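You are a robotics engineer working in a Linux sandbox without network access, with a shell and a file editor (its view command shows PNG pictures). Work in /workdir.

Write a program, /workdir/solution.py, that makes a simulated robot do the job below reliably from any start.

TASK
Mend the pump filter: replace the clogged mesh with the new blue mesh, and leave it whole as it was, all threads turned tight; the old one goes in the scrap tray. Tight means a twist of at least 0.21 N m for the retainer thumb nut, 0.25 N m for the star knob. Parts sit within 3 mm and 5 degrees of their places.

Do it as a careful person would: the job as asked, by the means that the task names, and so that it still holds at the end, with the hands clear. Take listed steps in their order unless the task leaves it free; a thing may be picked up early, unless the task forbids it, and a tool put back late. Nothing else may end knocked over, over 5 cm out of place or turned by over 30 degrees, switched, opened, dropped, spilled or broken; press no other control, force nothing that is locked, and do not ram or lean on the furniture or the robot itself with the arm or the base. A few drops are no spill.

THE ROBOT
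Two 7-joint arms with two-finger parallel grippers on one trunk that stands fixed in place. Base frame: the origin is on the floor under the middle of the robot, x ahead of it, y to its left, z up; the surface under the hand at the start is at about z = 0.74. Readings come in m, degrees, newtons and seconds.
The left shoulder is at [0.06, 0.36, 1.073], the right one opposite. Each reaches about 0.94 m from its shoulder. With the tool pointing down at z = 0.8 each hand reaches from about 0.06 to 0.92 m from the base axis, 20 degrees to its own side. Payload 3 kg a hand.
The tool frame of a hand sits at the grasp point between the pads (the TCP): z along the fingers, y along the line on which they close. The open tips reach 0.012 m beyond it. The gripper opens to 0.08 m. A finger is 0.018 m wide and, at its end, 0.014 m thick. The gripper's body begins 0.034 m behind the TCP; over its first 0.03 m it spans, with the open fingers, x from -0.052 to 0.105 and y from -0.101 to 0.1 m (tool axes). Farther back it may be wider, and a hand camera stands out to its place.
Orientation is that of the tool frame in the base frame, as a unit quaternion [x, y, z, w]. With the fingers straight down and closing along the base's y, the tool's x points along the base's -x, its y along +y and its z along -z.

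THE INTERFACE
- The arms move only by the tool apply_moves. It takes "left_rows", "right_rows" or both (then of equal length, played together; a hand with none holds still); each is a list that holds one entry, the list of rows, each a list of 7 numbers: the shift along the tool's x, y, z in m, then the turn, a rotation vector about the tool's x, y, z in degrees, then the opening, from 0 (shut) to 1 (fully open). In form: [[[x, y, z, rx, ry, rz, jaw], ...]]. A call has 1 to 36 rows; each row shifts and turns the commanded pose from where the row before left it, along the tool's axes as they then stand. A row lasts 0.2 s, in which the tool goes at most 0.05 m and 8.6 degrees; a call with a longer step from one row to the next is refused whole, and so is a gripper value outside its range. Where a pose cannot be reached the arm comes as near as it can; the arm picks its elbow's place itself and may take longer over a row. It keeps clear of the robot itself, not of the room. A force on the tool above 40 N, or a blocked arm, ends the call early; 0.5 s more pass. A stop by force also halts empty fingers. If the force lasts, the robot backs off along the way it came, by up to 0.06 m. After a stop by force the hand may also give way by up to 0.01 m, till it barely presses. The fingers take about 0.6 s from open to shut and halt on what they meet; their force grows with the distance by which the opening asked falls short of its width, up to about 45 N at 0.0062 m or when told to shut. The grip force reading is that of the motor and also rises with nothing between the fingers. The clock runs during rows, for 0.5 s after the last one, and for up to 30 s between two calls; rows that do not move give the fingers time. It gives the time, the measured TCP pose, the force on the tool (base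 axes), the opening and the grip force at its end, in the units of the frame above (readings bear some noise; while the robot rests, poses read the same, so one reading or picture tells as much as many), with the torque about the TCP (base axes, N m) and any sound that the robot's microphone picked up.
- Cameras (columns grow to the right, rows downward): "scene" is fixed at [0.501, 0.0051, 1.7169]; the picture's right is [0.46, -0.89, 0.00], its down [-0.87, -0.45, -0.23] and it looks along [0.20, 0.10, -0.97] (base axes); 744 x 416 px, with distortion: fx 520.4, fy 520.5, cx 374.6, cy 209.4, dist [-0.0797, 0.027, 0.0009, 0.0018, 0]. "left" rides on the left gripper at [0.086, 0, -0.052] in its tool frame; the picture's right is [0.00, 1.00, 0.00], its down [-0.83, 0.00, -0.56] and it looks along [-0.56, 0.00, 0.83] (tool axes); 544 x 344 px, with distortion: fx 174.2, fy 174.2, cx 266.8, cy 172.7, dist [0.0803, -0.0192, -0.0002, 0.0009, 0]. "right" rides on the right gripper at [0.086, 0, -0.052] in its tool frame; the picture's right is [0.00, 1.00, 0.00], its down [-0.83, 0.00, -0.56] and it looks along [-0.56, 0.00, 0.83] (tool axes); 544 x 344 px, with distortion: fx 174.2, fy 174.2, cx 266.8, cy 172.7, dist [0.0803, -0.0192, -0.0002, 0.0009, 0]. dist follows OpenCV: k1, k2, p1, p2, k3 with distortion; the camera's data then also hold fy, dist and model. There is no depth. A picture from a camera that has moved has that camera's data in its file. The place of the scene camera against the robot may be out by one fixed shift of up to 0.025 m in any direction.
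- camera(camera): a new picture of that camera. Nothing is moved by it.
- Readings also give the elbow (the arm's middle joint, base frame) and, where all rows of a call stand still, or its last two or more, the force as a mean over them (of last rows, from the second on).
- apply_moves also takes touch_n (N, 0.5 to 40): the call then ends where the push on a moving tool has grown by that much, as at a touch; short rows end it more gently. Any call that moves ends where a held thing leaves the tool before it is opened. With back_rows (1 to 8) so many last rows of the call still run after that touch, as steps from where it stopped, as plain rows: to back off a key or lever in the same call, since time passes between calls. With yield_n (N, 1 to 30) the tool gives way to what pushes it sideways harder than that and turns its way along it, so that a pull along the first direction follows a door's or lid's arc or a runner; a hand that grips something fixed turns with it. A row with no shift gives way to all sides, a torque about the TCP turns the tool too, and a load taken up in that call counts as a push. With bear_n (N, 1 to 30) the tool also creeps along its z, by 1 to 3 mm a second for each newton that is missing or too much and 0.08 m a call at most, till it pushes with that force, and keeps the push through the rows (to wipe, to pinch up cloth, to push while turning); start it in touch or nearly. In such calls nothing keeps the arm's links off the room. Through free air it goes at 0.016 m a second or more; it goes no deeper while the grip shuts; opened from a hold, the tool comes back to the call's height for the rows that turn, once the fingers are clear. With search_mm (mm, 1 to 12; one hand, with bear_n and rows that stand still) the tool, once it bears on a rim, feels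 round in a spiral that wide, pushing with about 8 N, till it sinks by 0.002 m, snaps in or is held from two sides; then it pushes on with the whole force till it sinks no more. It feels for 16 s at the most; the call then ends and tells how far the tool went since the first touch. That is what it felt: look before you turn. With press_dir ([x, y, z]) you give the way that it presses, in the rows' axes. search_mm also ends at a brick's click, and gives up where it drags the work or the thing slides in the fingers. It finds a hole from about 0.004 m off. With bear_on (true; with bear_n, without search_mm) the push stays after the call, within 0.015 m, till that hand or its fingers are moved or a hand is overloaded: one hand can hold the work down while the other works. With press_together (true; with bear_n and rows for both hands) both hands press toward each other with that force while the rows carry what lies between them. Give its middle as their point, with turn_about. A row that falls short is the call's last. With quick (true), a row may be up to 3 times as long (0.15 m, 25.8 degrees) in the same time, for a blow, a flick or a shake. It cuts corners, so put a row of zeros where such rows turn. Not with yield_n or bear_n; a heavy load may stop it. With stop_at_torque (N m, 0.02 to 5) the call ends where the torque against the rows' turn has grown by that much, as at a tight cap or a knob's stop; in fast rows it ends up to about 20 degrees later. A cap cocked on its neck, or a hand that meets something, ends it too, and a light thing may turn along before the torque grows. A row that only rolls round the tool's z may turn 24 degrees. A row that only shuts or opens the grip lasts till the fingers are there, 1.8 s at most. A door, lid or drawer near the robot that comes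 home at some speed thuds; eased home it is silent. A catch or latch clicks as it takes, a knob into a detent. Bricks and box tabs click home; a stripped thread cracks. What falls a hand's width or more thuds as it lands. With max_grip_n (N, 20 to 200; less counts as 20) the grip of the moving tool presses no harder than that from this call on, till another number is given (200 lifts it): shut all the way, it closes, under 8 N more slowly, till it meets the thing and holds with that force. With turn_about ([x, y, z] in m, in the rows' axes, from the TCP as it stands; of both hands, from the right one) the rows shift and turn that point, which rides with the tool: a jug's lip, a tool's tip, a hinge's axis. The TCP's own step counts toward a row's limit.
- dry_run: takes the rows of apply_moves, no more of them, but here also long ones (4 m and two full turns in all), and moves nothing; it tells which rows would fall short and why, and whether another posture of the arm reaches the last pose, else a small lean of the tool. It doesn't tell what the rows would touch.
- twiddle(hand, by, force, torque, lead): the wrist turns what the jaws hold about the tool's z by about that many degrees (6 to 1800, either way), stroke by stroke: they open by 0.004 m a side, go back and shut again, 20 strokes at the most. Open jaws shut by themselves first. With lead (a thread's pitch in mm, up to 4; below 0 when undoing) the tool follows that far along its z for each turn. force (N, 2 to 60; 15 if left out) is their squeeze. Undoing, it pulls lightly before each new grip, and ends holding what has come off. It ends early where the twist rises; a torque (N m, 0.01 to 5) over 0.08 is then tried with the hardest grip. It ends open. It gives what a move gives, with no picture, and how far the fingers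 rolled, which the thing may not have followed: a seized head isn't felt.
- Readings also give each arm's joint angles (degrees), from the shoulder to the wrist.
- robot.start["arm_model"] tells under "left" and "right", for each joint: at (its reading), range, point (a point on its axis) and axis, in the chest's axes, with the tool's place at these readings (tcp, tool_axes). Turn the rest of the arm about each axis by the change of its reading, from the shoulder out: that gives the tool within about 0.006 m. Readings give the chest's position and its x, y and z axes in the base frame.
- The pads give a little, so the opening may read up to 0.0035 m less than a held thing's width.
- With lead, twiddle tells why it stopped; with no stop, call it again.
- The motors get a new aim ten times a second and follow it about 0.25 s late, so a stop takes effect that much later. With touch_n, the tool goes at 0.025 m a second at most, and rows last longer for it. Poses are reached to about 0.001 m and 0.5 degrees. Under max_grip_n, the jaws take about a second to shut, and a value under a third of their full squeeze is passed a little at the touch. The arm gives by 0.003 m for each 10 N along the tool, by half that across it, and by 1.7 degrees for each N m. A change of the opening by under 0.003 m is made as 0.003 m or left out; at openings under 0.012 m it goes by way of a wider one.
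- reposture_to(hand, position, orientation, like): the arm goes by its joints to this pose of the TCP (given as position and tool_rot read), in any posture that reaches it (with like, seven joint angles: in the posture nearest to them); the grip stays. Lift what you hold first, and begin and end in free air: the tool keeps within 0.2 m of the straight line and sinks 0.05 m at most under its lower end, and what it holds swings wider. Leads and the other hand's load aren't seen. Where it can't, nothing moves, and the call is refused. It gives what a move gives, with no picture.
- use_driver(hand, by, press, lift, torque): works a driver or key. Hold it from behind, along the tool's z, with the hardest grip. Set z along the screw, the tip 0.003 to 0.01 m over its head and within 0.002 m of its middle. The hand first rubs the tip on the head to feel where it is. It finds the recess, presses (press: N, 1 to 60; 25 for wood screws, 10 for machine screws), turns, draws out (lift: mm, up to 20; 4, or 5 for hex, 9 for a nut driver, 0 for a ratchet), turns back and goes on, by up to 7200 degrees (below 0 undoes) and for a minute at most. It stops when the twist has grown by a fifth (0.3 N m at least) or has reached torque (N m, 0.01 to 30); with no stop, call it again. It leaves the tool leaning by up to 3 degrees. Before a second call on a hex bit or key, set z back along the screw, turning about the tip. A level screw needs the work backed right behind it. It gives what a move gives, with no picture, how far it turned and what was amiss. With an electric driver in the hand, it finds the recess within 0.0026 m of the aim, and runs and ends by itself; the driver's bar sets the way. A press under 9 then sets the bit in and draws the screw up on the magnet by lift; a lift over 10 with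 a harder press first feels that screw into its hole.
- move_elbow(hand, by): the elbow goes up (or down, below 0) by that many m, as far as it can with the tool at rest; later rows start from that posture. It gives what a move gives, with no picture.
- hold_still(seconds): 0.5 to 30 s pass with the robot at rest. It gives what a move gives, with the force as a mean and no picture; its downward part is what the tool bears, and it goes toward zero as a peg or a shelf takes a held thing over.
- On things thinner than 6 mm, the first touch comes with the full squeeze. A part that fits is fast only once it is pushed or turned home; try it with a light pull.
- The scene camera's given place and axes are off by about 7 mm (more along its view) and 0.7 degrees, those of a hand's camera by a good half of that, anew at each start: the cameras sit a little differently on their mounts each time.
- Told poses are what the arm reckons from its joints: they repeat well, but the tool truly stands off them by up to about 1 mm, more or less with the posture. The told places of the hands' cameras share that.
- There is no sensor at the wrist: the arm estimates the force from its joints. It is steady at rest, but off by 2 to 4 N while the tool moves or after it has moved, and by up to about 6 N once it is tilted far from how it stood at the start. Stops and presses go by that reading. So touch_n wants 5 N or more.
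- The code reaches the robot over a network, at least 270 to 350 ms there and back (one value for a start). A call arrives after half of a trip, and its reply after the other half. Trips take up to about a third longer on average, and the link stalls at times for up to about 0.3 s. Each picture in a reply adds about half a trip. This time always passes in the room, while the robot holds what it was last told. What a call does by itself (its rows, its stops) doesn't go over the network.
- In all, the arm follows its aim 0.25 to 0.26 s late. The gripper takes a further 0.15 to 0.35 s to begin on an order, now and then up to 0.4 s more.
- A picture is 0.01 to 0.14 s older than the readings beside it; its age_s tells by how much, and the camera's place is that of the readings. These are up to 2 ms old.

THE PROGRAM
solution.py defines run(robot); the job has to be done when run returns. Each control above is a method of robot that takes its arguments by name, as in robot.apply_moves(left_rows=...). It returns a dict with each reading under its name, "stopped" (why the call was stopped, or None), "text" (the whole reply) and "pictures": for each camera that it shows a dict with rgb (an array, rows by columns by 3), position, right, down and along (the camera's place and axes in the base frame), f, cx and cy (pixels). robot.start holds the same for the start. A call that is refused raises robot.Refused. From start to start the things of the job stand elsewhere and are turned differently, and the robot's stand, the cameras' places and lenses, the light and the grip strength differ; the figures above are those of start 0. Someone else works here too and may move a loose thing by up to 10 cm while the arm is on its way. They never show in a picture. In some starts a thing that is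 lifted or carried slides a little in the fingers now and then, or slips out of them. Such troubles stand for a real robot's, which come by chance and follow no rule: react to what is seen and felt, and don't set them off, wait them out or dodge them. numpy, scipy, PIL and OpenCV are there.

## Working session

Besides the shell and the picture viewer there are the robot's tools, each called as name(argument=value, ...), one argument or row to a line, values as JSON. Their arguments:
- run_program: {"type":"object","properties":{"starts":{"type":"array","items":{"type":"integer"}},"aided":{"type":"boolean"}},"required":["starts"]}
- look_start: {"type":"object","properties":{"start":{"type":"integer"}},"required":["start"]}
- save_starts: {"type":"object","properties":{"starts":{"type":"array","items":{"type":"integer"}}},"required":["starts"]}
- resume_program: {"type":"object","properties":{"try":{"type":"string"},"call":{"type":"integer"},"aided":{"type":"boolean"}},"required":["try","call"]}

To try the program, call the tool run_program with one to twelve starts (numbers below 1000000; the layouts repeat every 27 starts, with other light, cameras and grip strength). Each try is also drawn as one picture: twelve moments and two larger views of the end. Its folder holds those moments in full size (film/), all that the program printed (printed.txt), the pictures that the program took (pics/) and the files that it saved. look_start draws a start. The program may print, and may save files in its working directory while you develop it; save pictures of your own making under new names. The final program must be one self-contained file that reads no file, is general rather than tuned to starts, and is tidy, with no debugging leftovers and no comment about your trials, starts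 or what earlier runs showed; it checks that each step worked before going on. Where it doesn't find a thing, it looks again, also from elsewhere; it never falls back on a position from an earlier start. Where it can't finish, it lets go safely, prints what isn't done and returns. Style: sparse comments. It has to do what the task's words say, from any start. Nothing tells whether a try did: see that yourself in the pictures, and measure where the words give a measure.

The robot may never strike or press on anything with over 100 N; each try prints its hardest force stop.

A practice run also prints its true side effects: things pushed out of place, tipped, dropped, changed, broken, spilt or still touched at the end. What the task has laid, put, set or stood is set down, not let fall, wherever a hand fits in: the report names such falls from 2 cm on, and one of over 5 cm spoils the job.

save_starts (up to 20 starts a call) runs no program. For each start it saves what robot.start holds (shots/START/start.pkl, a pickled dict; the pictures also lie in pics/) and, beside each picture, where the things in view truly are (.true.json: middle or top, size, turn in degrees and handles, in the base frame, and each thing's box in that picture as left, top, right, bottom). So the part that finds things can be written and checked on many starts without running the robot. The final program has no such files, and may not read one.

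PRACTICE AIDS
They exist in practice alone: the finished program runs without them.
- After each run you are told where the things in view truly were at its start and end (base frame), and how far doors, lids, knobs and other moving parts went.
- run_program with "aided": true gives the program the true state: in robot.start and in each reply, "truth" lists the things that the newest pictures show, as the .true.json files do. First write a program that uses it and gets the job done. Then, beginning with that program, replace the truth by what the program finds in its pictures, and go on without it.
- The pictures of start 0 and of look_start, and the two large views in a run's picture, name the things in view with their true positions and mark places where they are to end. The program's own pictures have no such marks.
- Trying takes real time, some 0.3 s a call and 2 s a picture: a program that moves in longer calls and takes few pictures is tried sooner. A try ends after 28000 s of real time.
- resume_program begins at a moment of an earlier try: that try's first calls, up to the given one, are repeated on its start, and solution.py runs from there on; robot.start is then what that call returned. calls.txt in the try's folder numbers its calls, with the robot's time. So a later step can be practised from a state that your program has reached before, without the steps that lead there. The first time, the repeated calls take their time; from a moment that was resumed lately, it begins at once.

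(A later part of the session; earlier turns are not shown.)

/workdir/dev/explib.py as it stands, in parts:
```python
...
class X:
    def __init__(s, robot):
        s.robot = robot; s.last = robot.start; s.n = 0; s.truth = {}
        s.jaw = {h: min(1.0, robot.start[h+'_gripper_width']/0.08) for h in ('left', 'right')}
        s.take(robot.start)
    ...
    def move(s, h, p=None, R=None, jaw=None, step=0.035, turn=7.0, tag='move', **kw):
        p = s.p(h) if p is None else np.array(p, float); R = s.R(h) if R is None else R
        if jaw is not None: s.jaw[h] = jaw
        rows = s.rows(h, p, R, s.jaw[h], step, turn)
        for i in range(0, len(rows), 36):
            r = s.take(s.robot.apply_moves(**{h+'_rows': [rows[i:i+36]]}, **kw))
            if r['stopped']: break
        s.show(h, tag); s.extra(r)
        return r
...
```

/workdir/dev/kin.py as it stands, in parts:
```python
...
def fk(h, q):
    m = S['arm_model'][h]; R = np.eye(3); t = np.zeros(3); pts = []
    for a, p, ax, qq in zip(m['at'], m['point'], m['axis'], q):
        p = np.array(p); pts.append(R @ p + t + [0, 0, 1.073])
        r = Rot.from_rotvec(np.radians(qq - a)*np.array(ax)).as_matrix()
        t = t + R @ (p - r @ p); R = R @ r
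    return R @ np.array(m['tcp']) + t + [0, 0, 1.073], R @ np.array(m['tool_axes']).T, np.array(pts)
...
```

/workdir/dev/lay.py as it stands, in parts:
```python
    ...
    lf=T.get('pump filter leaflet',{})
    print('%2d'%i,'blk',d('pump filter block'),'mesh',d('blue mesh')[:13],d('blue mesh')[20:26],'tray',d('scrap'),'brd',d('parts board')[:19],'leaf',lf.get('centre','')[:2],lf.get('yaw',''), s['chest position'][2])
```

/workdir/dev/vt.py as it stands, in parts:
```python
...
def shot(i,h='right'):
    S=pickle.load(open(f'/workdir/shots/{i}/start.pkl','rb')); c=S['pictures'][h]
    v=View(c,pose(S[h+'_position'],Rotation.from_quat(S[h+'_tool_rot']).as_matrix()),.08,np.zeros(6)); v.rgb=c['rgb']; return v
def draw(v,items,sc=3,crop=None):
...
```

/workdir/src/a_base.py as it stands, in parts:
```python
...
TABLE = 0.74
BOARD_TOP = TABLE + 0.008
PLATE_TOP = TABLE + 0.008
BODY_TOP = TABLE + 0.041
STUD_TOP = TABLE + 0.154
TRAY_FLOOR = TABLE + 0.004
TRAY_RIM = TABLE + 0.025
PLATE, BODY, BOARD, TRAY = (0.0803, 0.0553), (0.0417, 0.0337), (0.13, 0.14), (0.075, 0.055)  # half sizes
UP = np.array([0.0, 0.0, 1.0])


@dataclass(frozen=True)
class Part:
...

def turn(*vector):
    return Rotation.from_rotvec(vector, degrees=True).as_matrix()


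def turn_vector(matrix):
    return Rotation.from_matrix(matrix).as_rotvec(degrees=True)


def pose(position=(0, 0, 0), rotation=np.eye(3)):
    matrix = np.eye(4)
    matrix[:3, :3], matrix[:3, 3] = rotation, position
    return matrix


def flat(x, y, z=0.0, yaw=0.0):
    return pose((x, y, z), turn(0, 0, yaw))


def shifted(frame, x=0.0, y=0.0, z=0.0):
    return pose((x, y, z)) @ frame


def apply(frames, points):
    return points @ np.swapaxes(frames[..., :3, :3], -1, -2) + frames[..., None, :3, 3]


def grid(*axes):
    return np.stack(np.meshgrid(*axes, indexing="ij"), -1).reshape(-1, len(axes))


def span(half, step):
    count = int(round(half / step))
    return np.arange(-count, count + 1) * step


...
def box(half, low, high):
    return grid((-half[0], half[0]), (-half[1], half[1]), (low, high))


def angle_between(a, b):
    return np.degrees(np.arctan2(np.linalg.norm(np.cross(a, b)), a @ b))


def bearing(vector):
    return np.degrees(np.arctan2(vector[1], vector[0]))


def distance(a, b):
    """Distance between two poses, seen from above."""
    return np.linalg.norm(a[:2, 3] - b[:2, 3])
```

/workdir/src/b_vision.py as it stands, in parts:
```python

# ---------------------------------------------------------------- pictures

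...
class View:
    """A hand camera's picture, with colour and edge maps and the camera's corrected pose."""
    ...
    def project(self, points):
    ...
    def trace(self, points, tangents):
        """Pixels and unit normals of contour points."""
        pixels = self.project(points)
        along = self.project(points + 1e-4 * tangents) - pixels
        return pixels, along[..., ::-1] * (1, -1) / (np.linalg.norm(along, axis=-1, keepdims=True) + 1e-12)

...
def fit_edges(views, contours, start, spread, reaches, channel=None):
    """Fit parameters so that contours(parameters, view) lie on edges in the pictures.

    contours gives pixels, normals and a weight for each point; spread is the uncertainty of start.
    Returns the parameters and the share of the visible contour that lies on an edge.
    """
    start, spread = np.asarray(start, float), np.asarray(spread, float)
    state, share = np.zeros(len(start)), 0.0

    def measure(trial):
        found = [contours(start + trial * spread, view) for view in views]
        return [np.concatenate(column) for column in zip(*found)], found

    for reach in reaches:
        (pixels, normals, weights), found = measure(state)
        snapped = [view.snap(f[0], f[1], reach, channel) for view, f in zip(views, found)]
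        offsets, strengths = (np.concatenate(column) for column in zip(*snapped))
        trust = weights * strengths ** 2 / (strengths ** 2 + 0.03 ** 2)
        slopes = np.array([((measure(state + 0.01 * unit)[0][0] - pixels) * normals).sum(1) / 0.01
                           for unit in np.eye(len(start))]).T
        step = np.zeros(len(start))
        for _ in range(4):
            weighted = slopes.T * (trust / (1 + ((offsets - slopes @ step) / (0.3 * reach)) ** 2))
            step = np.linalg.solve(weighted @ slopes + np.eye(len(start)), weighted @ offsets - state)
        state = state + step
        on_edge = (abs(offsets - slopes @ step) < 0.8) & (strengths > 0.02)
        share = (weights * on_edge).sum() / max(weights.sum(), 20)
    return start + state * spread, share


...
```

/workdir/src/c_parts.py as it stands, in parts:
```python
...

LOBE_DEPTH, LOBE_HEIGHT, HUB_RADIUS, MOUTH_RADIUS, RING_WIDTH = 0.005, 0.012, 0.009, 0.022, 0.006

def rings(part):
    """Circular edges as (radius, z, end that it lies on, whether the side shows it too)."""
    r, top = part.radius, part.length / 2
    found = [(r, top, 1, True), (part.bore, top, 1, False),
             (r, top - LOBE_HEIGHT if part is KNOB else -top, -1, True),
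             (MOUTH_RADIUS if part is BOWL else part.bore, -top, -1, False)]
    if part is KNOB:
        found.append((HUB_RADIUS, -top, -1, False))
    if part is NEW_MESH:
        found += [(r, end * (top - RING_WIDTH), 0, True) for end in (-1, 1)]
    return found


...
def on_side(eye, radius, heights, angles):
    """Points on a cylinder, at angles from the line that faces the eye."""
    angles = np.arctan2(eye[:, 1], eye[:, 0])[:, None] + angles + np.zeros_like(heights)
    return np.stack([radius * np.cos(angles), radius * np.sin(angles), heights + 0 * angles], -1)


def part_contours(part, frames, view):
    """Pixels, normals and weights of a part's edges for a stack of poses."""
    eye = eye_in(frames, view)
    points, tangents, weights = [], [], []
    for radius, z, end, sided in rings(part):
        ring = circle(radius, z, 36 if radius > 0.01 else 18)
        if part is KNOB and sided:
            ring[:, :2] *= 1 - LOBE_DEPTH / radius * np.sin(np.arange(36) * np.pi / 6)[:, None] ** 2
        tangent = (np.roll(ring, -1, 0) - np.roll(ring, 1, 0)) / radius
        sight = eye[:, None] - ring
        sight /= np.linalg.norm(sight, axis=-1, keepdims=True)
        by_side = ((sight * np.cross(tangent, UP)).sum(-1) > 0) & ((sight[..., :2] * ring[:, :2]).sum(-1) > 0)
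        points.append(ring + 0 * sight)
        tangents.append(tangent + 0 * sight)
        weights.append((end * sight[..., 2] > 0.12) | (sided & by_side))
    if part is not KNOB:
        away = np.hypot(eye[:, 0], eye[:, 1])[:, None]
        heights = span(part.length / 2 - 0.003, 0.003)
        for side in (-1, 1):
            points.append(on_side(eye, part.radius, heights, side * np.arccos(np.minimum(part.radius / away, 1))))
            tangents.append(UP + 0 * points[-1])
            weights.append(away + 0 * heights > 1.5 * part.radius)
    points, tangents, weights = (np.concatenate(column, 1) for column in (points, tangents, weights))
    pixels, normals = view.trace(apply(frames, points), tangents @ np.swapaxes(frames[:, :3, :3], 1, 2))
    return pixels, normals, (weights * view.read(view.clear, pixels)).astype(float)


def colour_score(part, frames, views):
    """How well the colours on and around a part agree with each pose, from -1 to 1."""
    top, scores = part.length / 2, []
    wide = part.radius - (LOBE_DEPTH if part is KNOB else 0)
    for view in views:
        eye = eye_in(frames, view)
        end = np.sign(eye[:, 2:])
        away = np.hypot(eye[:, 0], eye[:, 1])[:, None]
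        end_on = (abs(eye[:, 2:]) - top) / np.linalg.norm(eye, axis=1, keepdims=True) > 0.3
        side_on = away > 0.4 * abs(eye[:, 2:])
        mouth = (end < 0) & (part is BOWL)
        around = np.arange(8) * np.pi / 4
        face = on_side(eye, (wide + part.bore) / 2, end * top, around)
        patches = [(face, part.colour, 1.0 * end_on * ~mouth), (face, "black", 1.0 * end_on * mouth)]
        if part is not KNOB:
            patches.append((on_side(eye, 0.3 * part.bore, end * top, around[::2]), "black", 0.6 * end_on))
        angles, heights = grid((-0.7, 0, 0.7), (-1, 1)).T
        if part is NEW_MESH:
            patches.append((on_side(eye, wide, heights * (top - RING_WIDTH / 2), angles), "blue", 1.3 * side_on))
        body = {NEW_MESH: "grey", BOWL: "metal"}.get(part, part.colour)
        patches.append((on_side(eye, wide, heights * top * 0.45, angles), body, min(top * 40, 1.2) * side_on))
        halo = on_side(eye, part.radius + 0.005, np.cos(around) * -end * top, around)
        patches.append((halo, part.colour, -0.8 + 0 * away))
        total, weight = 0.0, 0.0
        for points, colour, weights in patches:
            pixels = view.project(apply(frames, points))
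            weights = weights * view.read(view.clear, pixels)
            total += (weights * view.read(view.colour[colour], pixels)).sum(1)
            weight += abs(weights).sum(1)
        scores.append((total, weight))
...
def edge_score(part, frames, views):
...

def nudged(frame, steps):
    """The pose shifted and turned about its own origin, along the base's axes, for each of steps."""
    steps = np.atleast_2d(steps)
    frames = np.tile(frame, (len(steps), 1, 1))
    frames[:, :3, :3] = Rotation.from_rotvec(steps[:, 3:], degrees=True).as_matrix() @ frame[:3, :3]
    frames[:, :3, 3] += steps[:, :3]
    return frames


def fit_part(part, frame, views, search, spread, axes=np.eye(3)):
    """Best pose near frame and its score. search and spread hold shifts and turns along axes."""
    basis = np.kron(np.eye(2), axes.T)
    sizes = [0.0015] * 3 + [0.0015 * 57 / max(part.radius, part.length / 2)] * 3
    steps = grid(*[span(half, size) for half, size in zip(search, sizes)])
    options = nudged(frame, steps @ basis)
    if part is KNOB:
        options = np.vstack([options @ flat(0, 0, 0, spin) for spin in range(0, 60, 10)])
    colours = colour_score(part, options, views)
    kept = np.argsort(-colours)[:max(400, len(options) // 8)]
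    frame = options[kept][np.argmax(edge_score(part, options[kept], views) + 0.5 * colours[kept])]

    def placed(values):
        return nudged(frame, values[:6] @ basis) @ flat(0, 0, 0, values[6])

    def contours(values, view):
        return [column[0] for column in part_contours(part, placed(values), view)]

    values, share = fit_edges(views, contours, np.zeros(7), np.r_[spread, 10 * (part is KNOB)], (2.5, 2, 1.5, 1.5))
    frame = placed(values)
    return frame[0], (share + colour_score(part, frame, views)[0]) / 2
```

```bash
cd /workdir; python3 - <<'E'
import re
s=open('src/a_base.py').read()
a=s.index('@dataclass(frozen=True)'); b=s.index('def turn(*vector)')
s=s[:a]+'''class Mishap(Exception):
    """A step went wrong in a way that a fresh look may mend."""


@dataclass(frozen=True)
class Part:
    name: str
    colour: str
    radius: float
    bore: float   # radius of the hole in its top
    length: float
    side: float   # length at the full radius, from the top; the rest is a hub
    foot: float   # height of its underside in the built filter
    two_ended: bool = False
    pitch: float = 0.0

    @property
    def seat(self):
        return self.foot + self.length / 2


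KNOB = Part("star knob", "black", 0.0205, 0.0027, 0.019, 0.0123, TABLE + 0.140, pitch=0.001)
BOWL = Part("bowl", "pale", 0.0262, 0.0029, 0.099, 0.099, BODY_TOP)
NUT = Part("thumb nut", "brass", 0.0136, 0.0036, 0.014, 0.0096, TABLE + 0.115, pitch=0.00125)
RETAINER = Part("retainer", "pale", 0.0162, 0.0038, 0.010, 0.010, TABLE + 0.105, two_ended=True)
OLD_MESH = Part("clogged mesh", "rust", 0.014, 0.0085, 0.058, 0.058, TABLE + 0.047, two_ended=True)
NEW_MESH = Part("blue mesh", "blue", 0.014, 0.0085, 0.058, 0.058, TABLE + 0.047, two_ended=True)


'''+s[b:]
s=s.replace('''def pose(position=(0, 0, 0), rotation=np.eye(3)):
    matrix = np.eye(4)
    matrix[:3, :3], matrix[:3, 3] = rotation, position
    return matrix
''','''def turns(vectors):
    return Rotation.from_rotvec(vectors, degrees=True).as_matrix()


def pose(position=(0, 0, 0), rotation=np.eye(3)):
    """One pose, or a stack of them."""
    matrix = np.tile(np.eye(4), np.broadcast_shapes(np.shape(position)[:-1], rotation.shape[:-2]) + (1, 1))
    matrix[..., :3, :3], matrix[..., :3, 3] = rotation, position
    return matrix
''')
s=s.replace('''def turn(*vector):
    return Rotation.from_rotvec(vector, degrees=True).as_matrix()


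def turn_vector(matrix):
    return Rotation.from_matrix(matrix).as_rotvec(degrees=True)


def turns(vectors):
    return Rotation.from_rotvec(vectors, degrees=True).as_matrix()
''','''def turns(vectors):
    return Rotation.from_rotvec(vectors, degrees=True).as_matrix()


def turn(*vector):
    return turns(vector)


def turn_vector(matrix):
    return Rotation.from_matrix(matrix).as_rotvec(degrees=True)
''')
s=s.replace('''    return np.degrees(np.arctan2(vector[1], vector[0]))''','''    return np.degrees(np.arctan2(vector[..., 1], vector[..., 0]))''')
s=s.replace('''    return np.linalg.norm(a[:2, 3] - b[:2, 3])''','''    return np.linalg.norm(a[..., :2, 3] - b[..., :2, 3], axis=-1)''')
s=s.replace('''UP = np.array([0.0, 0.0, 1.0])
''','''UP = np.array([0.0, 0.0, 1.0])
DOWN = np.diag([-1.0, 1.0, -1.0])
''')
s=s.replace('''def angle_between(a, b):
    return np.degrees(np.arctan2(np.linalg.norm(np.cross(a, b)), a @ b))
''','''def unit(vectors):
    return vectors / (np.linalg.norm(vectors, axis=-1, keepdims=True) + 1e-12)


def angle_between(a, b):
    return np.degrees(np.arctan2(np.linalg.norm(np.cross(a, b), axis=-1), a @ b))
''')
open('src/a_base.py','w').write(s)

s=open('src/b_vision.py').read()
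s=s.replace('''        return pixels, along[..., ::-1] * (1, -1) / (np.linalg.norm(along, axis=-1, keepdims=True) + 1e-12)''','''        return pixels, unit(along[..., ::-1] * (1, -1))''')
s=s.replace('''        slopes = np.array([((measure(state + 0.01 * unit)[0][0] - pixels) * normals).sum(1) / 0.01
                           for unit in np.eye(len(start))]).T''','''        slopes = np.array([((measure(state + 0.01 * axis)[0][0] - pixels) * normals).sum(1) / 0.01
                           for axis in np.eye(len(start))]).T''')
open('src/b_vision.py','w').write(s)

s=open('src/c_parts.py').read()
s=s.replace("LOBE_DEPTH, LOBE_HEIGHT, HUB_RADIUS, MOUTH_RADIUS, RING_WIDTH = 0.005, 0.012, 0.009, 0.022, 0.006","LOBE_DEPTH, HUB_RADIUS, MOUTH_RADIUS, RING_WIDTH = 0.0045, 0.009, 0.022, 0.0055")
s=s.replace('''    found = [(r, top, 1, True), (part.bore, top, 1, False),
             (r, top - LOBE_HEIGHT if part is KNOB else -top, -1, True),
''','''    found = [(r, top, 1, True), (part.bore, top, 1, False), (r, top - part.side, -1, True),
''')
s=s.replace('''        sight = eye[:, None] - ring
        sight /= np.linalg.norm(sight, axis=-1, keepdims=True)
''','''        sight = unit(eye[:, None] - ring)
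''')
s=s.replace("heights = span(part.length / 2 - 0.003, 0.003)","heights = span(part.side / 2 - 0.003, 0.003) + (part.length - part.side) / 2")
s=s.replace('''        side_on = away > 0.4 * abs(eye[:, 2:])
''','''        side_on = away > (1.2 if part is BOWL else 0.4) * abs(eye[:, 2:])
''')
s=s.replace('''        patches.append((on_side(eye, wide, heights * top * 0.45, angles), body, min(top * 40, 1.2) * side_on))
''','''        heights = top - part.side * (0.5 + 0.22 * heights)
        patches.append((on_side(eye, wide, heights, angles), body, min(top * 40, 1.2) * side_on))
''')
a=s.index('def nudged(')
s=s[:a]+'''def nudged(frame, steps):
    """The pose shifted and turned about its own origin, along the base's axes, for each of steps."""
    steps = np.atleast_2d(steps)
    return pose(frame[:3, 3] + steps[:, :3], turns(steps[:, 3:]) @ frame[:3, :3])


def around(frame, reach, swing=0):
    """Poses near one that rests on something, shifted and turned on that surface."""
    return nudged(frame, grid(span(reach, 0.0015), span(reach, 0.0015), [0], [0], [0], span(swing, 3)))


def fit_part(part, options, views, spread, axes=np.eye(3), colour_weight=0.5):
    """The best of a stack of poses, refined, and its score. spread holds shifts and turns along axes."""
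    if part is KNOB:
        options = np.vstack([options @ flat(0, 0, 0, spin) for spin in range(0, 60, 10)])
    colours = colour_weight * colour_score(part, options, views)
    kept = np.argsort(-colours)[:600] if colour_weight else slice(None)
    frame = options[kept][np.argmax(edge_score(part, options[kept], views) + colours[kept])]

    def placed(values):
        return nudged(frame, np.r_[axes @ values[:3], axes @ values[3:6]]) @ flat(0, 0, 0, values[6])

    def contours(values, view):
        return [column[0] for column in part_contours(part, placed(values), view)]

    values, share = fit_edges(views, contours, np.zeros(7), np.r_[spread, 10 * (part is KNOB)], (2.5, 2, 1.5, 1.5))
    frame = placed(values)
    return frame[0], (1 - colour_weight) * share + colour_weight * colour_score(part, frame, views)[0]


def lies(frame):
    return abs(frame[..., 2, 2]) < 0.7


def fit_resting(part, frame, views, reach):
    swing = 9 * lies(frame)
    return fit_part(part, around(frame, reach, swing), views, (0.003, 0.003, 0.0003, 0, 0, swing))


def attitudes(part, headings):
    """The ways in which a part can rest at the origin: upright, lying along each heading, upside down."""
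    found = [flat(0, 0, part.length / 2)]
    found += [pose(part.radius * UP, turn(0, 0, heading) @ turn(0, 90, 0)) for heading in headings]
    return found + [pose(part.length / 2 * UP, DOWN)] * (not part.two_ended)


def search_part(part, views, floor):
    """Likely poses of a part that rests on one of the floor's points, with their scores, best first."""
    near = np.zeros(len(floor), bool)
    for view in views:
        tinted = ((view.colour[part.colour] > 0.3) & (view.clear > 0)).astype(np.uint8)
        gaps = cv2.distanceTransform(1 - tinted, cv2.DIST_L2, 3)
        pixels = view.project(floor + part.radius * UP)
        away = np.linalg.norm(floor - view.frame[:3, 3], axis=1)
        near |= ((view.read(gaps, pixels) * away / view.focal[0] < part.length / 2 + 0.004)
                 & (view.read(view.clear, pixels) > 0) & (away < 0.5))
    if not near.any():
        return []
    places, best = pose(floor[near]), []
    for attitude in attitudes(part, range(0, 180 if part.two_ended else 360, 15)):
        frames = places @ attitude
        scores = colour_score(part, frames, views)
        for _ in range(4):
            frame = frames[scores.argmax()]
            best.append((scores.max() + edge_score(part, frame[None], views)[0], frame))
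            scores[distance(frames, frame) < part.radius] = -1
    found = []
    for _, frame in sorted(best, key=lambda item: -item[0]):
        if len(found) < 10 and not any(distance(frame, other) < part.radius and frame[:3, 2] @ other[:3, 2] > 0.8
                                       for other, _ in found):
            found.append(fit_resting(part, frame, views, 0.003))
    return sorted(found, key=lambda item: -item[1])
'''
open('src/c_parts.py','w').write(s)
E
cat > src/d_arm.py <<'E'


# ---------------------------------------------------------------- the arms

FULL_OPENING = 0.08
FLANGE, WRIST_OFFSET, UPPER_ARM, FOREARM, FOREARM_BEND = 0.207, 0.088, 0.3266, 0.3928, 12.1
ROLL_LOW, ROLL_HIGH, BEND_LOW = -200, 100, -28

# Points on the gripper's body, camera and wrist: x, y, z and radius
HAND_SHAPE = np.vstack([
    grid((-0.022, 0, 0.022), span(0.1, 0.02), [-0.034], [0]),
    grid((-0.034, 0.034), span(0.1, 0.025), [-0.065], [0]),
    grid([-0.052], (-0.02, 0, 0.02), [-0.05], [0]),
    grid((0.05, 0.075, 0.105), (-0.02, 0, 0.02), (-0.04, -0.07), [0]),
    grid([0], [0], (-0.13, -0.2), [0.055]),
])
FINGER_SHAPE = np.array([(0, 0.012), (0.014, 0.012), (0.02, -0.01), (0.03, -0.03)])  # outwards, z


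class Arm:
    """An arm and its commanded pose. Its roll is the last joint's angle; its tilt leans it from plumb."""

    def __init__(self, robot, side):
        self.robot, self.side, self.reading = robot, side, robot.start
        self.sign = 1 if side == "right" else -1
        self.shoulder = np.add(robot.start["chest position"], robot.start["arm_model"][side]["point"][0])
        self.rest = pose(self.shoulder + (0.36, -0.06 * self.sign, 0), DOWN)
        self.aim = self.pose
        self.opening = FULL_OPENING
        self.mount, self.calibrated = np.zeros(6), False
        self.load, self.load_pose = None, None

    def read(self, name):
        return self.reading[f"{self.side}_{name}"]

    @property
    def pose(self):
        return pose(self.read("position"), Rotation.from_quat(self.read("tool_rot")).as_matrix())

    @property
    def roll(self):
        return self.angles(self.aim[None])[1][0]

    def outward(self, positions):
        return unit((positions - self.shoulder) * (1, 1, 0))

    def angles(self, poses):
        """Tilts and rolls of a stack of poses."""
        tilts = unit(np.cross(-UP, poses[:, :3, 2])) * angle_between(poses[:, :3, 2], -UP)[:, None]
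        yaws = bearing((turns(-tilts) @ poses[:, :3, :3] @ DOWN)[..., 0])
        return tilts, (self.sign * (bearing(self.outward(poses[:, :3, 3])) - yaws) + 230) % 360 - 230

    def compose(self, positions, tilts, rolls):
        yaws = bearing(self.outward(positions)) - self.sign * rolls
        return pose(positions, turns(tilts) @ turns(yaws[:, None] * UP) @ DOWN)

    def wrists(self, poses):
        flanges = poses[:, :3, 3] - FLANGE * poses[:, :3, 2]
        return flanges - WRIST_OFFSET * np.cross(poses[:, :3, 2], np.cross(UP, self.outward(flanges)))

    def slack(self, poses):
        """How far each pose lies within the arm's limits, a degree counting as a millimetre."""
        tilts, rolls = self.angles(poses)
        outward = self.outward(poses[:, :3, 3])
        line = self.wrists(poses) - self.shoulder
        length = np.linalg.norm(line, axis=1)
        cosine = (FOREARM ** 2 + length ** 2 - UPPER_ARM ** 2) / (2 * FOREARM * length)
        dip = np.degrees(np.arccos(cosine.clip(-1, 1)) - np.arcsin(line[:, 2] / length)) + FOREARM_BEND
        lean = (tilts * np.cross(outward, UP)).sum(1)
        spare = [90 - dip - lean - BEND_LOW, lean + 30, 50 - lean, 20 * (6 - abs((tilts * outward).sum(1))),
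                 rolls - ROLL_LOW + 5, ROLL_HIGH + 5 - rolls]
        return np.minimum(UPPER_ARM + FOREARM - 0.001 - length, np.min(spare, 0) / 1000)

    def outline(self, poses, opening):
        """Spheres that cover the hand and forearm at each pose, the fingertips first: middles and radii."""
        fingers = [(x, side * (opening / 2 + out), z) for out, z in FINGER_SHAPE
                   for side in (-1, 1) for x in (-0.009, 0.009)]
        wrists = self.wrists(poses)
        forearm = unit(UP * 0.8 - self.outward(wrists))
        points = np.hstack([apply(poses, np.vstack([fingers, HAND_SHAPE[:, :3]])),
                            np.stack([wrists + k * forearm for k in (0, 0.08)], 1)])
        return points, np.r_[np.zeros(len(fingers)), HAND_SHAPE[:, 3], 0.06, 0.06]

    def call(self, control, **arguments):
        self.reading = getattr(self.robot, control)(**arguments)
        if self.load and "left the tool" in (self.reading["stopped"] or ""):
            part, self.load, self.aim = self.load, None, self.pose
            raise Mishap(f"the {part.name} slipped out of the fingers")
        return self.reading["stopped"]

    def play(self, rows, **options):
        """Run rows of shift, turn and opening. Returns whether a stop that was asked for ended them."""
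        for first in range(0, len(rows), 36):
            batch = [[*map(float, row[:6]), float(row[6] / FULL_OPENING)] for row in rows[first:first + 36]]
            self.opening = batch[-1][6] * FULL_OPENING
            stopped = self.call("apply_moves", **{f"{self.side}_rows": [batch]}, **options)
            for row in batch:
                self.aim = self.aim @ pose(row[:3], turn(*row[3:6]))
            if stopped or "bear_n" in options:
                self.aim = self.pose
            if stopped and "asked" not in stopped:
                raise Mishap(stopped)
            if stopped:
                return True
        return False

    def rows(self, poses, step):
        rows, last = [], self.aim
        for target in poses:
            change = np.linalg.inv(last) @ target
            shift, swing = change[:3, 3], turn_vector(change[:3, :3])
            only_rolls = np.linalg.norm(shift) < 1e-5 and np.linalg.norm(swing[:2]) < 1e-3
            count = int(max(np.linalg.norm(shift) / step, np.linalg.norm(swing) / (23.9 if only_rolls else 8.5))) + 1
            rows += [[*(shift / count) @ turn(*swing * k / count), *swing / count, self.opening] for k in range(count)]
            last = target
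        return rows

    def move(self, target, step=0.02, **options):
        return self.play(self.rows([target], step), **options)

    def settle(self, target, within=0.0005):
        """Close in on a pose in free air, by what the arm reads."""
        for tries_left in (2, 1, 0):
            change = np.linalg.inv(self.pose) @ target
            error = max(np.linalg.norm(change[:3, 3]), np.linalg.norm(turn_vector(change[:3, :3])) * 0.0006)
            if error < within or not tries_left:
                break
            self.aim = self.pose
            self.move(target)
        if error > within + 0.002:
            self.aim = self.pose
            raise Mishap(f"the {self.side} arm fell short of its aim")

    def set_opening(self, opening, **options):
        self.play([[0] * 6 + [opening]], **options)

    def turn_rows(self, angle, opening, advance=0.0, step=23.9):
        count = int(abs(angle) / step) + 1
        return [[0, 0, advance / count, 0, 0, angle / count, opening]] * count

    def view(self, picture=None):
        picture = picture or self.robot.camera(camera=self.side)["pictures"][self.side]
        return View(picture, self.pose, self.read("gripper_width"), self.mount)
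E
cat > src/e_scene.py <<'E'


# ---------------------------------------------------------------- the bench

@dataclass
class Solid:
    """An upright prism on the table, its footprint a rectangle grown by a radius."""
    frame: np.ndarray
    half: tuple
    radius: float
    top: float

    def gap(self, points):
        local = abs((points[..., :2] - self.frame[:2, 3]) @ self.frame[:2, :2]) - self.half
        return np.linalg.norm(np.maximum(local, 0), axis=-1) + np.minimum(local.max(-1), 0) - self.radius


def part_solid(part, frame):
    footprint = flat(*frame[:2, 3], 0, bearing(frame[:3, 2]))
    if lies(frame):
        return Solid(footprint, (part.length / 2, part.radius), 0, frame[2, 3] + part.radius)
    return Solid(footprint, (0, 0), part.radius, frame[2, 3] + part.length / 2)


def clearance(solids, points, radii, tips=0):
    """Least room around each set of spheres. The first tips of them may come closer from above."""
    gain = np.where(np.arange(points.shape[-2]) < tips, 8, 1)
    room = gain * (points[..., 2] - TABLE)
    for solid in solids:
        room = np.minimum(room, np.maximum(solid.gap(points), gain * (points[..., 2] - solid.top)))
    return (room - radii).min(-1)


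class Scene:
    """Where the things were last seen."""

    def __init__(self):
        self.fixtures = {}
        self.leaflet = None
        self.stack = {part: part.seat for part in (OLD_MESH, RETAINER, NUT, BOWL, KNOB)}  # heights on the stud
        self.loose = {}

    @property
    def block(self):
        return self.fixtures["block"]

    def on_stud(self, height):
        return flat(*self.block[:2, 3], height)

    def floors(self):
        shapes = (("board", BOARD, BOARD_TOP), ("tray", TRAY, TRAY_FLOOR), ("block", PLATE, PLATE_TOP),
                  ("block", BODY, BODY_TOP))
        return [Solid(self.fixtures[name], half, 0, top) for name, half, top in shapes if name in self.fixtures]

    def solids(self, without=None, column=True):
        found = self.floors() + [Solid(self.block, (0.078, 0.013), 0, BODY_TOP)]
        if column:
            found.append(Solid(self.block, (0, 0), 0.012, STUD_TOP))
            found += [part_solid(part, self.on_stud(height)) for part, height in self.stack.items()]
        if "board" in self.fixtures:
            found += [Solid(self.fixtures["board"] @ flat(x, y), (0, 0), 0.012, BOARD_TOP + 0.012)
                      for x, y in grid((-0.077, 0.077), (-0.077, 0.077))]
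        if "tray" in self.fixtures:
            for side in (-1, 1):
                found += [Solid(self.fixtures["tray"] @ flat(side * TRAY[0], 0), (0, TRAY[1]), 0.005, TRAY_RIM),
                          Solid(self.fixtures["tray"] @ flat(0, side * TRAY[1]), (TRAY[0], 0), 0.005, TRAY_RIM)]
        return found + [part_solid(part, frame) for part, frame in self.loose.items() if part is not without]

    def floor(self, points):
        """The points, each at the height of the surface under it."""
        points = np.c_[points[:, :2], np.full(len(points), TABLE)]
        for solid in self.floors():
            points[solid.gap(points) < 0, 2] = solid.top
        return points

    def in_tray(self, frame):
        return frame[2, 3] < TRAY_FLOOR + 0.035 and Solid(self.fixtures["tray"], TRAY, 0, 0).gap(frame[:3, 3]) < -0.012

    def resting_places(self, part, points, headings):
        """Poses in which the part fits on each point, and the room that is left around it."""
        points = self.floor(points)
        frames = [pose(points) @ attitudes(part, [])[0]]
        for heading in headings:
            frames.append(pose(points, turns(heading[:, None] * UP)) @ attitudes(part, [0])[1])
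        frames, points = np.vstack(frames), np.tile(points, (len(frames), 1))
        axes = apply(frames, np.outer((-1, 0, 1), UP * part.length / 2))
        room = np.full(len(frames), 0.1)
        for solid in self.solids(part):
            wanted = 0.02 + 0.08 * (max(solid.top, TABLE + part.length) > TABLE + 0.05) * (solid.top > BODY_TOP)
            wanted += 0.015 * (solid.top > BOARD_TOP + 0.0125)
            gap = solid.gap(axes).min(1) - part.radius
            gap = np.where(gap < 0.008, -np.inf, np.minimum(gap - wanted, 0))
            room += np.where(solid.top > points[:, 2], gap, 0)
        return frames, room

    def tray_places(self, part, arms):
        points = apply(self.fixtures["tray"], grid(span(0.04, 0.01), span(0.02, 0.01), [0]))
        frames, room = self.resting_places(part, points, [bearing(-arm.outward(points)) for arm in arms])
        return frames, room - distance(frames, self.fixtures["tray"])

    def bench_places(self, part, arms):
        """Places to put a part by: best on the board, near the block, else on the table between them."""
        board = Solid(self.fixtures["board"], BOARD, 0, 0)
        points = apply(self.block, grid(span(0.45, 0.018), span(0.45, 0.018), [0]))
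        corners = np.vstack([apply(floor.frame, box(floor.half, 0, 0)) for floor in self.floors()])
        hull = cv2.convexHull(corners[:, :2].astype(np.float32))
        inside = np.array([cv2.pointPolygonTest(hull, tuple(map(float, point[:2])), True) for point in points])
        tray = Solid(self.fixtures["tray"], TRAY, 0, 0)
        points = points[(inside > part.radius + 0.02) & (tray.gap(points) > 0.02)
                        & (board.gap(points) < -part.radius - 0.02) | (inside > 0.04)
                        & (board.gap(points) > part.radius + 0.015) & (tray.gap(points) > 0.02)
                        & (self.floor(points)[:, 2] == TABLE)]
        headings = [bearing(side * arm.outward(points)) for arm in arms for side in (-1, 1)]
        frames, room = self.resting_places(part, points, headings if part.length > 2 * part.radius else [])
        return frames, room - 0.15 * distance(frames, self.block) + 0.04 * (board.gap(frames[:, :3, 3]) < 0)


# ---------------------------------------------------------------- choosing grasps

@dataclass(frozen=True)
class Grasp:
    lean: float     # of the hand from the part's axis; above 0 the camera is on the side of the part's top
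    height: float   # of the grip on that axis, from the part's middle
    inset: float = 0.0   # how far the grasp point stays short of the axis
    fits_stud: bool = False

    @property
    def hand(self):
        return pose(self.height * UP, turn(0, self.lean, 0) @ DOWN) @ flat(0, 0, -self.inset)


MESH_GRASPS = (Grasp(42, 0.018, 0.003, True), Grasp(0, 0.022), Grasp(-25, 0.019), Grasp(-45, 0.02, 0.005),
               Grasp(90, 0, 0.002), Grasp(-90, 0, 0.002), Grasp(-65, 0, 0.003))
GRASPS = {
    KNOB: (Grasp(0, 0.0052, 0, True), Grasp(-22, 0.0078)),
    NUT: (Grasp(0, 0.0075, 0, True), Grasp(-22, 0.0102)),
    RETAINER: (Grasp(0, 0.0108, 0, True), Grasp(-22, 0.0122)),
    BOWL: (Grasp(0, 0.032, 0, True), Grasp(-12, 0.032, 0, True), Grasp(-45, 0.033), Grasp(135, -0.033),
           Grasp(90, 0), Grasp(-90, 0), Grasp(-65, 0)),
    OLD_MESH: MESH_GRASPS,
    NEW_MESH: MESH_GRASPS,
}


def pre_opening(part):
    return min(2 * part.radius + 0.02, FULL_OPENING)


def stud_lift(part):
    """Rise of a seated part that takes it clear of the stud."""
    return STUD_TOP - part.foot + (0.02 if part.length > 0.03 else 0.008)


def hand_poses(scene, part, arm, grasp, frames, at_stud):
    """For each pose of the part the easiest pose of the hand, and its ease: -inf where there is none."""
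    ups = np.where(lies(frames)[:, None], UP, arm.outward(frames[:, :3, 3]))
    axes = frames[:, :3, 2]
    across = unit(np.cross(axes, ups))
    frames = pose(frames[:, :3, 3], np.stack([np.cross(across, axes), across, axes], -1))
    spins = np.arange(0, 360, 15 if grasp.lean == 0 else 180)
    hands = (frames[:, None] @ pose(rotation=turns(spins[:, None] * UP)) @ grasp.hand).reshape(-1, 4, 4)
    slack = np.minimum(arm.slack(hands), arm.slack(shifted(hands, z=stud_lift(part) if at_stud else 0.06)))
    ease = np.full(len(hands), -np.inf)
    reached = np.flatnonzero(slack > -0.001 * at_stud) if grasp.fits_stud or not at_stud else []
    if len(reached):
        points, radii = arm.outline(hands[reached], pre_opening(part))
        room = clearance(scene.solids(part, not at_stud), points, radii, 8)
        ease[reached] = (np.where(room > 0.006, np.minimum(room, 0.02), -np.inf) + np.minimum(slack[reached], 0.012)
                         + np.minimum(clearance([scene.leaflet], points[:, 16:], radii[16:]), 0)
                         - 1e-5 * abs(arm.angles(hands[reached])[1] - arm.roll))
    best = ease.reshape(-1, len(spins)).argmax(1) + np.arange(len(frames)) * len(spins)
    return hands[best], ease[best]


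def goal_places(scene, part, goal, arms):
    if goal == "tray":
        return scene.tray_places(part, arms)
    return scene.on_stud(part.seat)[None], np.zeros(1)


def plan_move(scene, part, source, goal, arms):
    """The next move that takes a part towards its goal: arm, grasp, both hand poses and whether it ends there.

    Works back from the goal over places on the bench; a part that is put by must be able to come back.
    """
    holds = [(arm, grasp, 0.004 * rank + 0.06 * (arm is not arms[0]))
             for arm in arms for rank, grasp in enumerate(GRASPS[part])]
    sources = np.array([source] + [source @ pose(rotation=DOWN)] * part.two_ended)
    targets, worth = goal_places(scene, part, goal, arms)
    places, comfort = scene.bench_places(part, arms)
    places, comfort = places[comfort > -np.inf], comfort[comfort > -np.inf]
    at_places = {}
    for depth in range(5):
        moves, onward = [], np.full(len(places), -np.inf)
        for hold in holds:
            arm, grasp, cost = hold
            ends, ease = at_places[hold] if depth else hand_poses(scene, part, arm, grasp, targets, goal != "tray")
            best = np.argmax(ease + worth)
            value = ease[best] + worth[best] - cost
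            starts, start_ease = hand_poses(scene, part, arm, grasp, sources, part in scene.stack)
            moves.append((value + start_ease.max(), arm, grasp, starts[start_ease.argmax()], ends[best]))
        best = max(moves, key=lambda move: move[0] if np.isfinite(move[0]) else -np.inf)
        if np.isfinite(best[0]) and (depth or goal != "bench"):
            return (*best[1:], depth == 0)
    raise Mishap(f"no hand can move the {part.name} from where it is")
E
```

```text
(no output)
```

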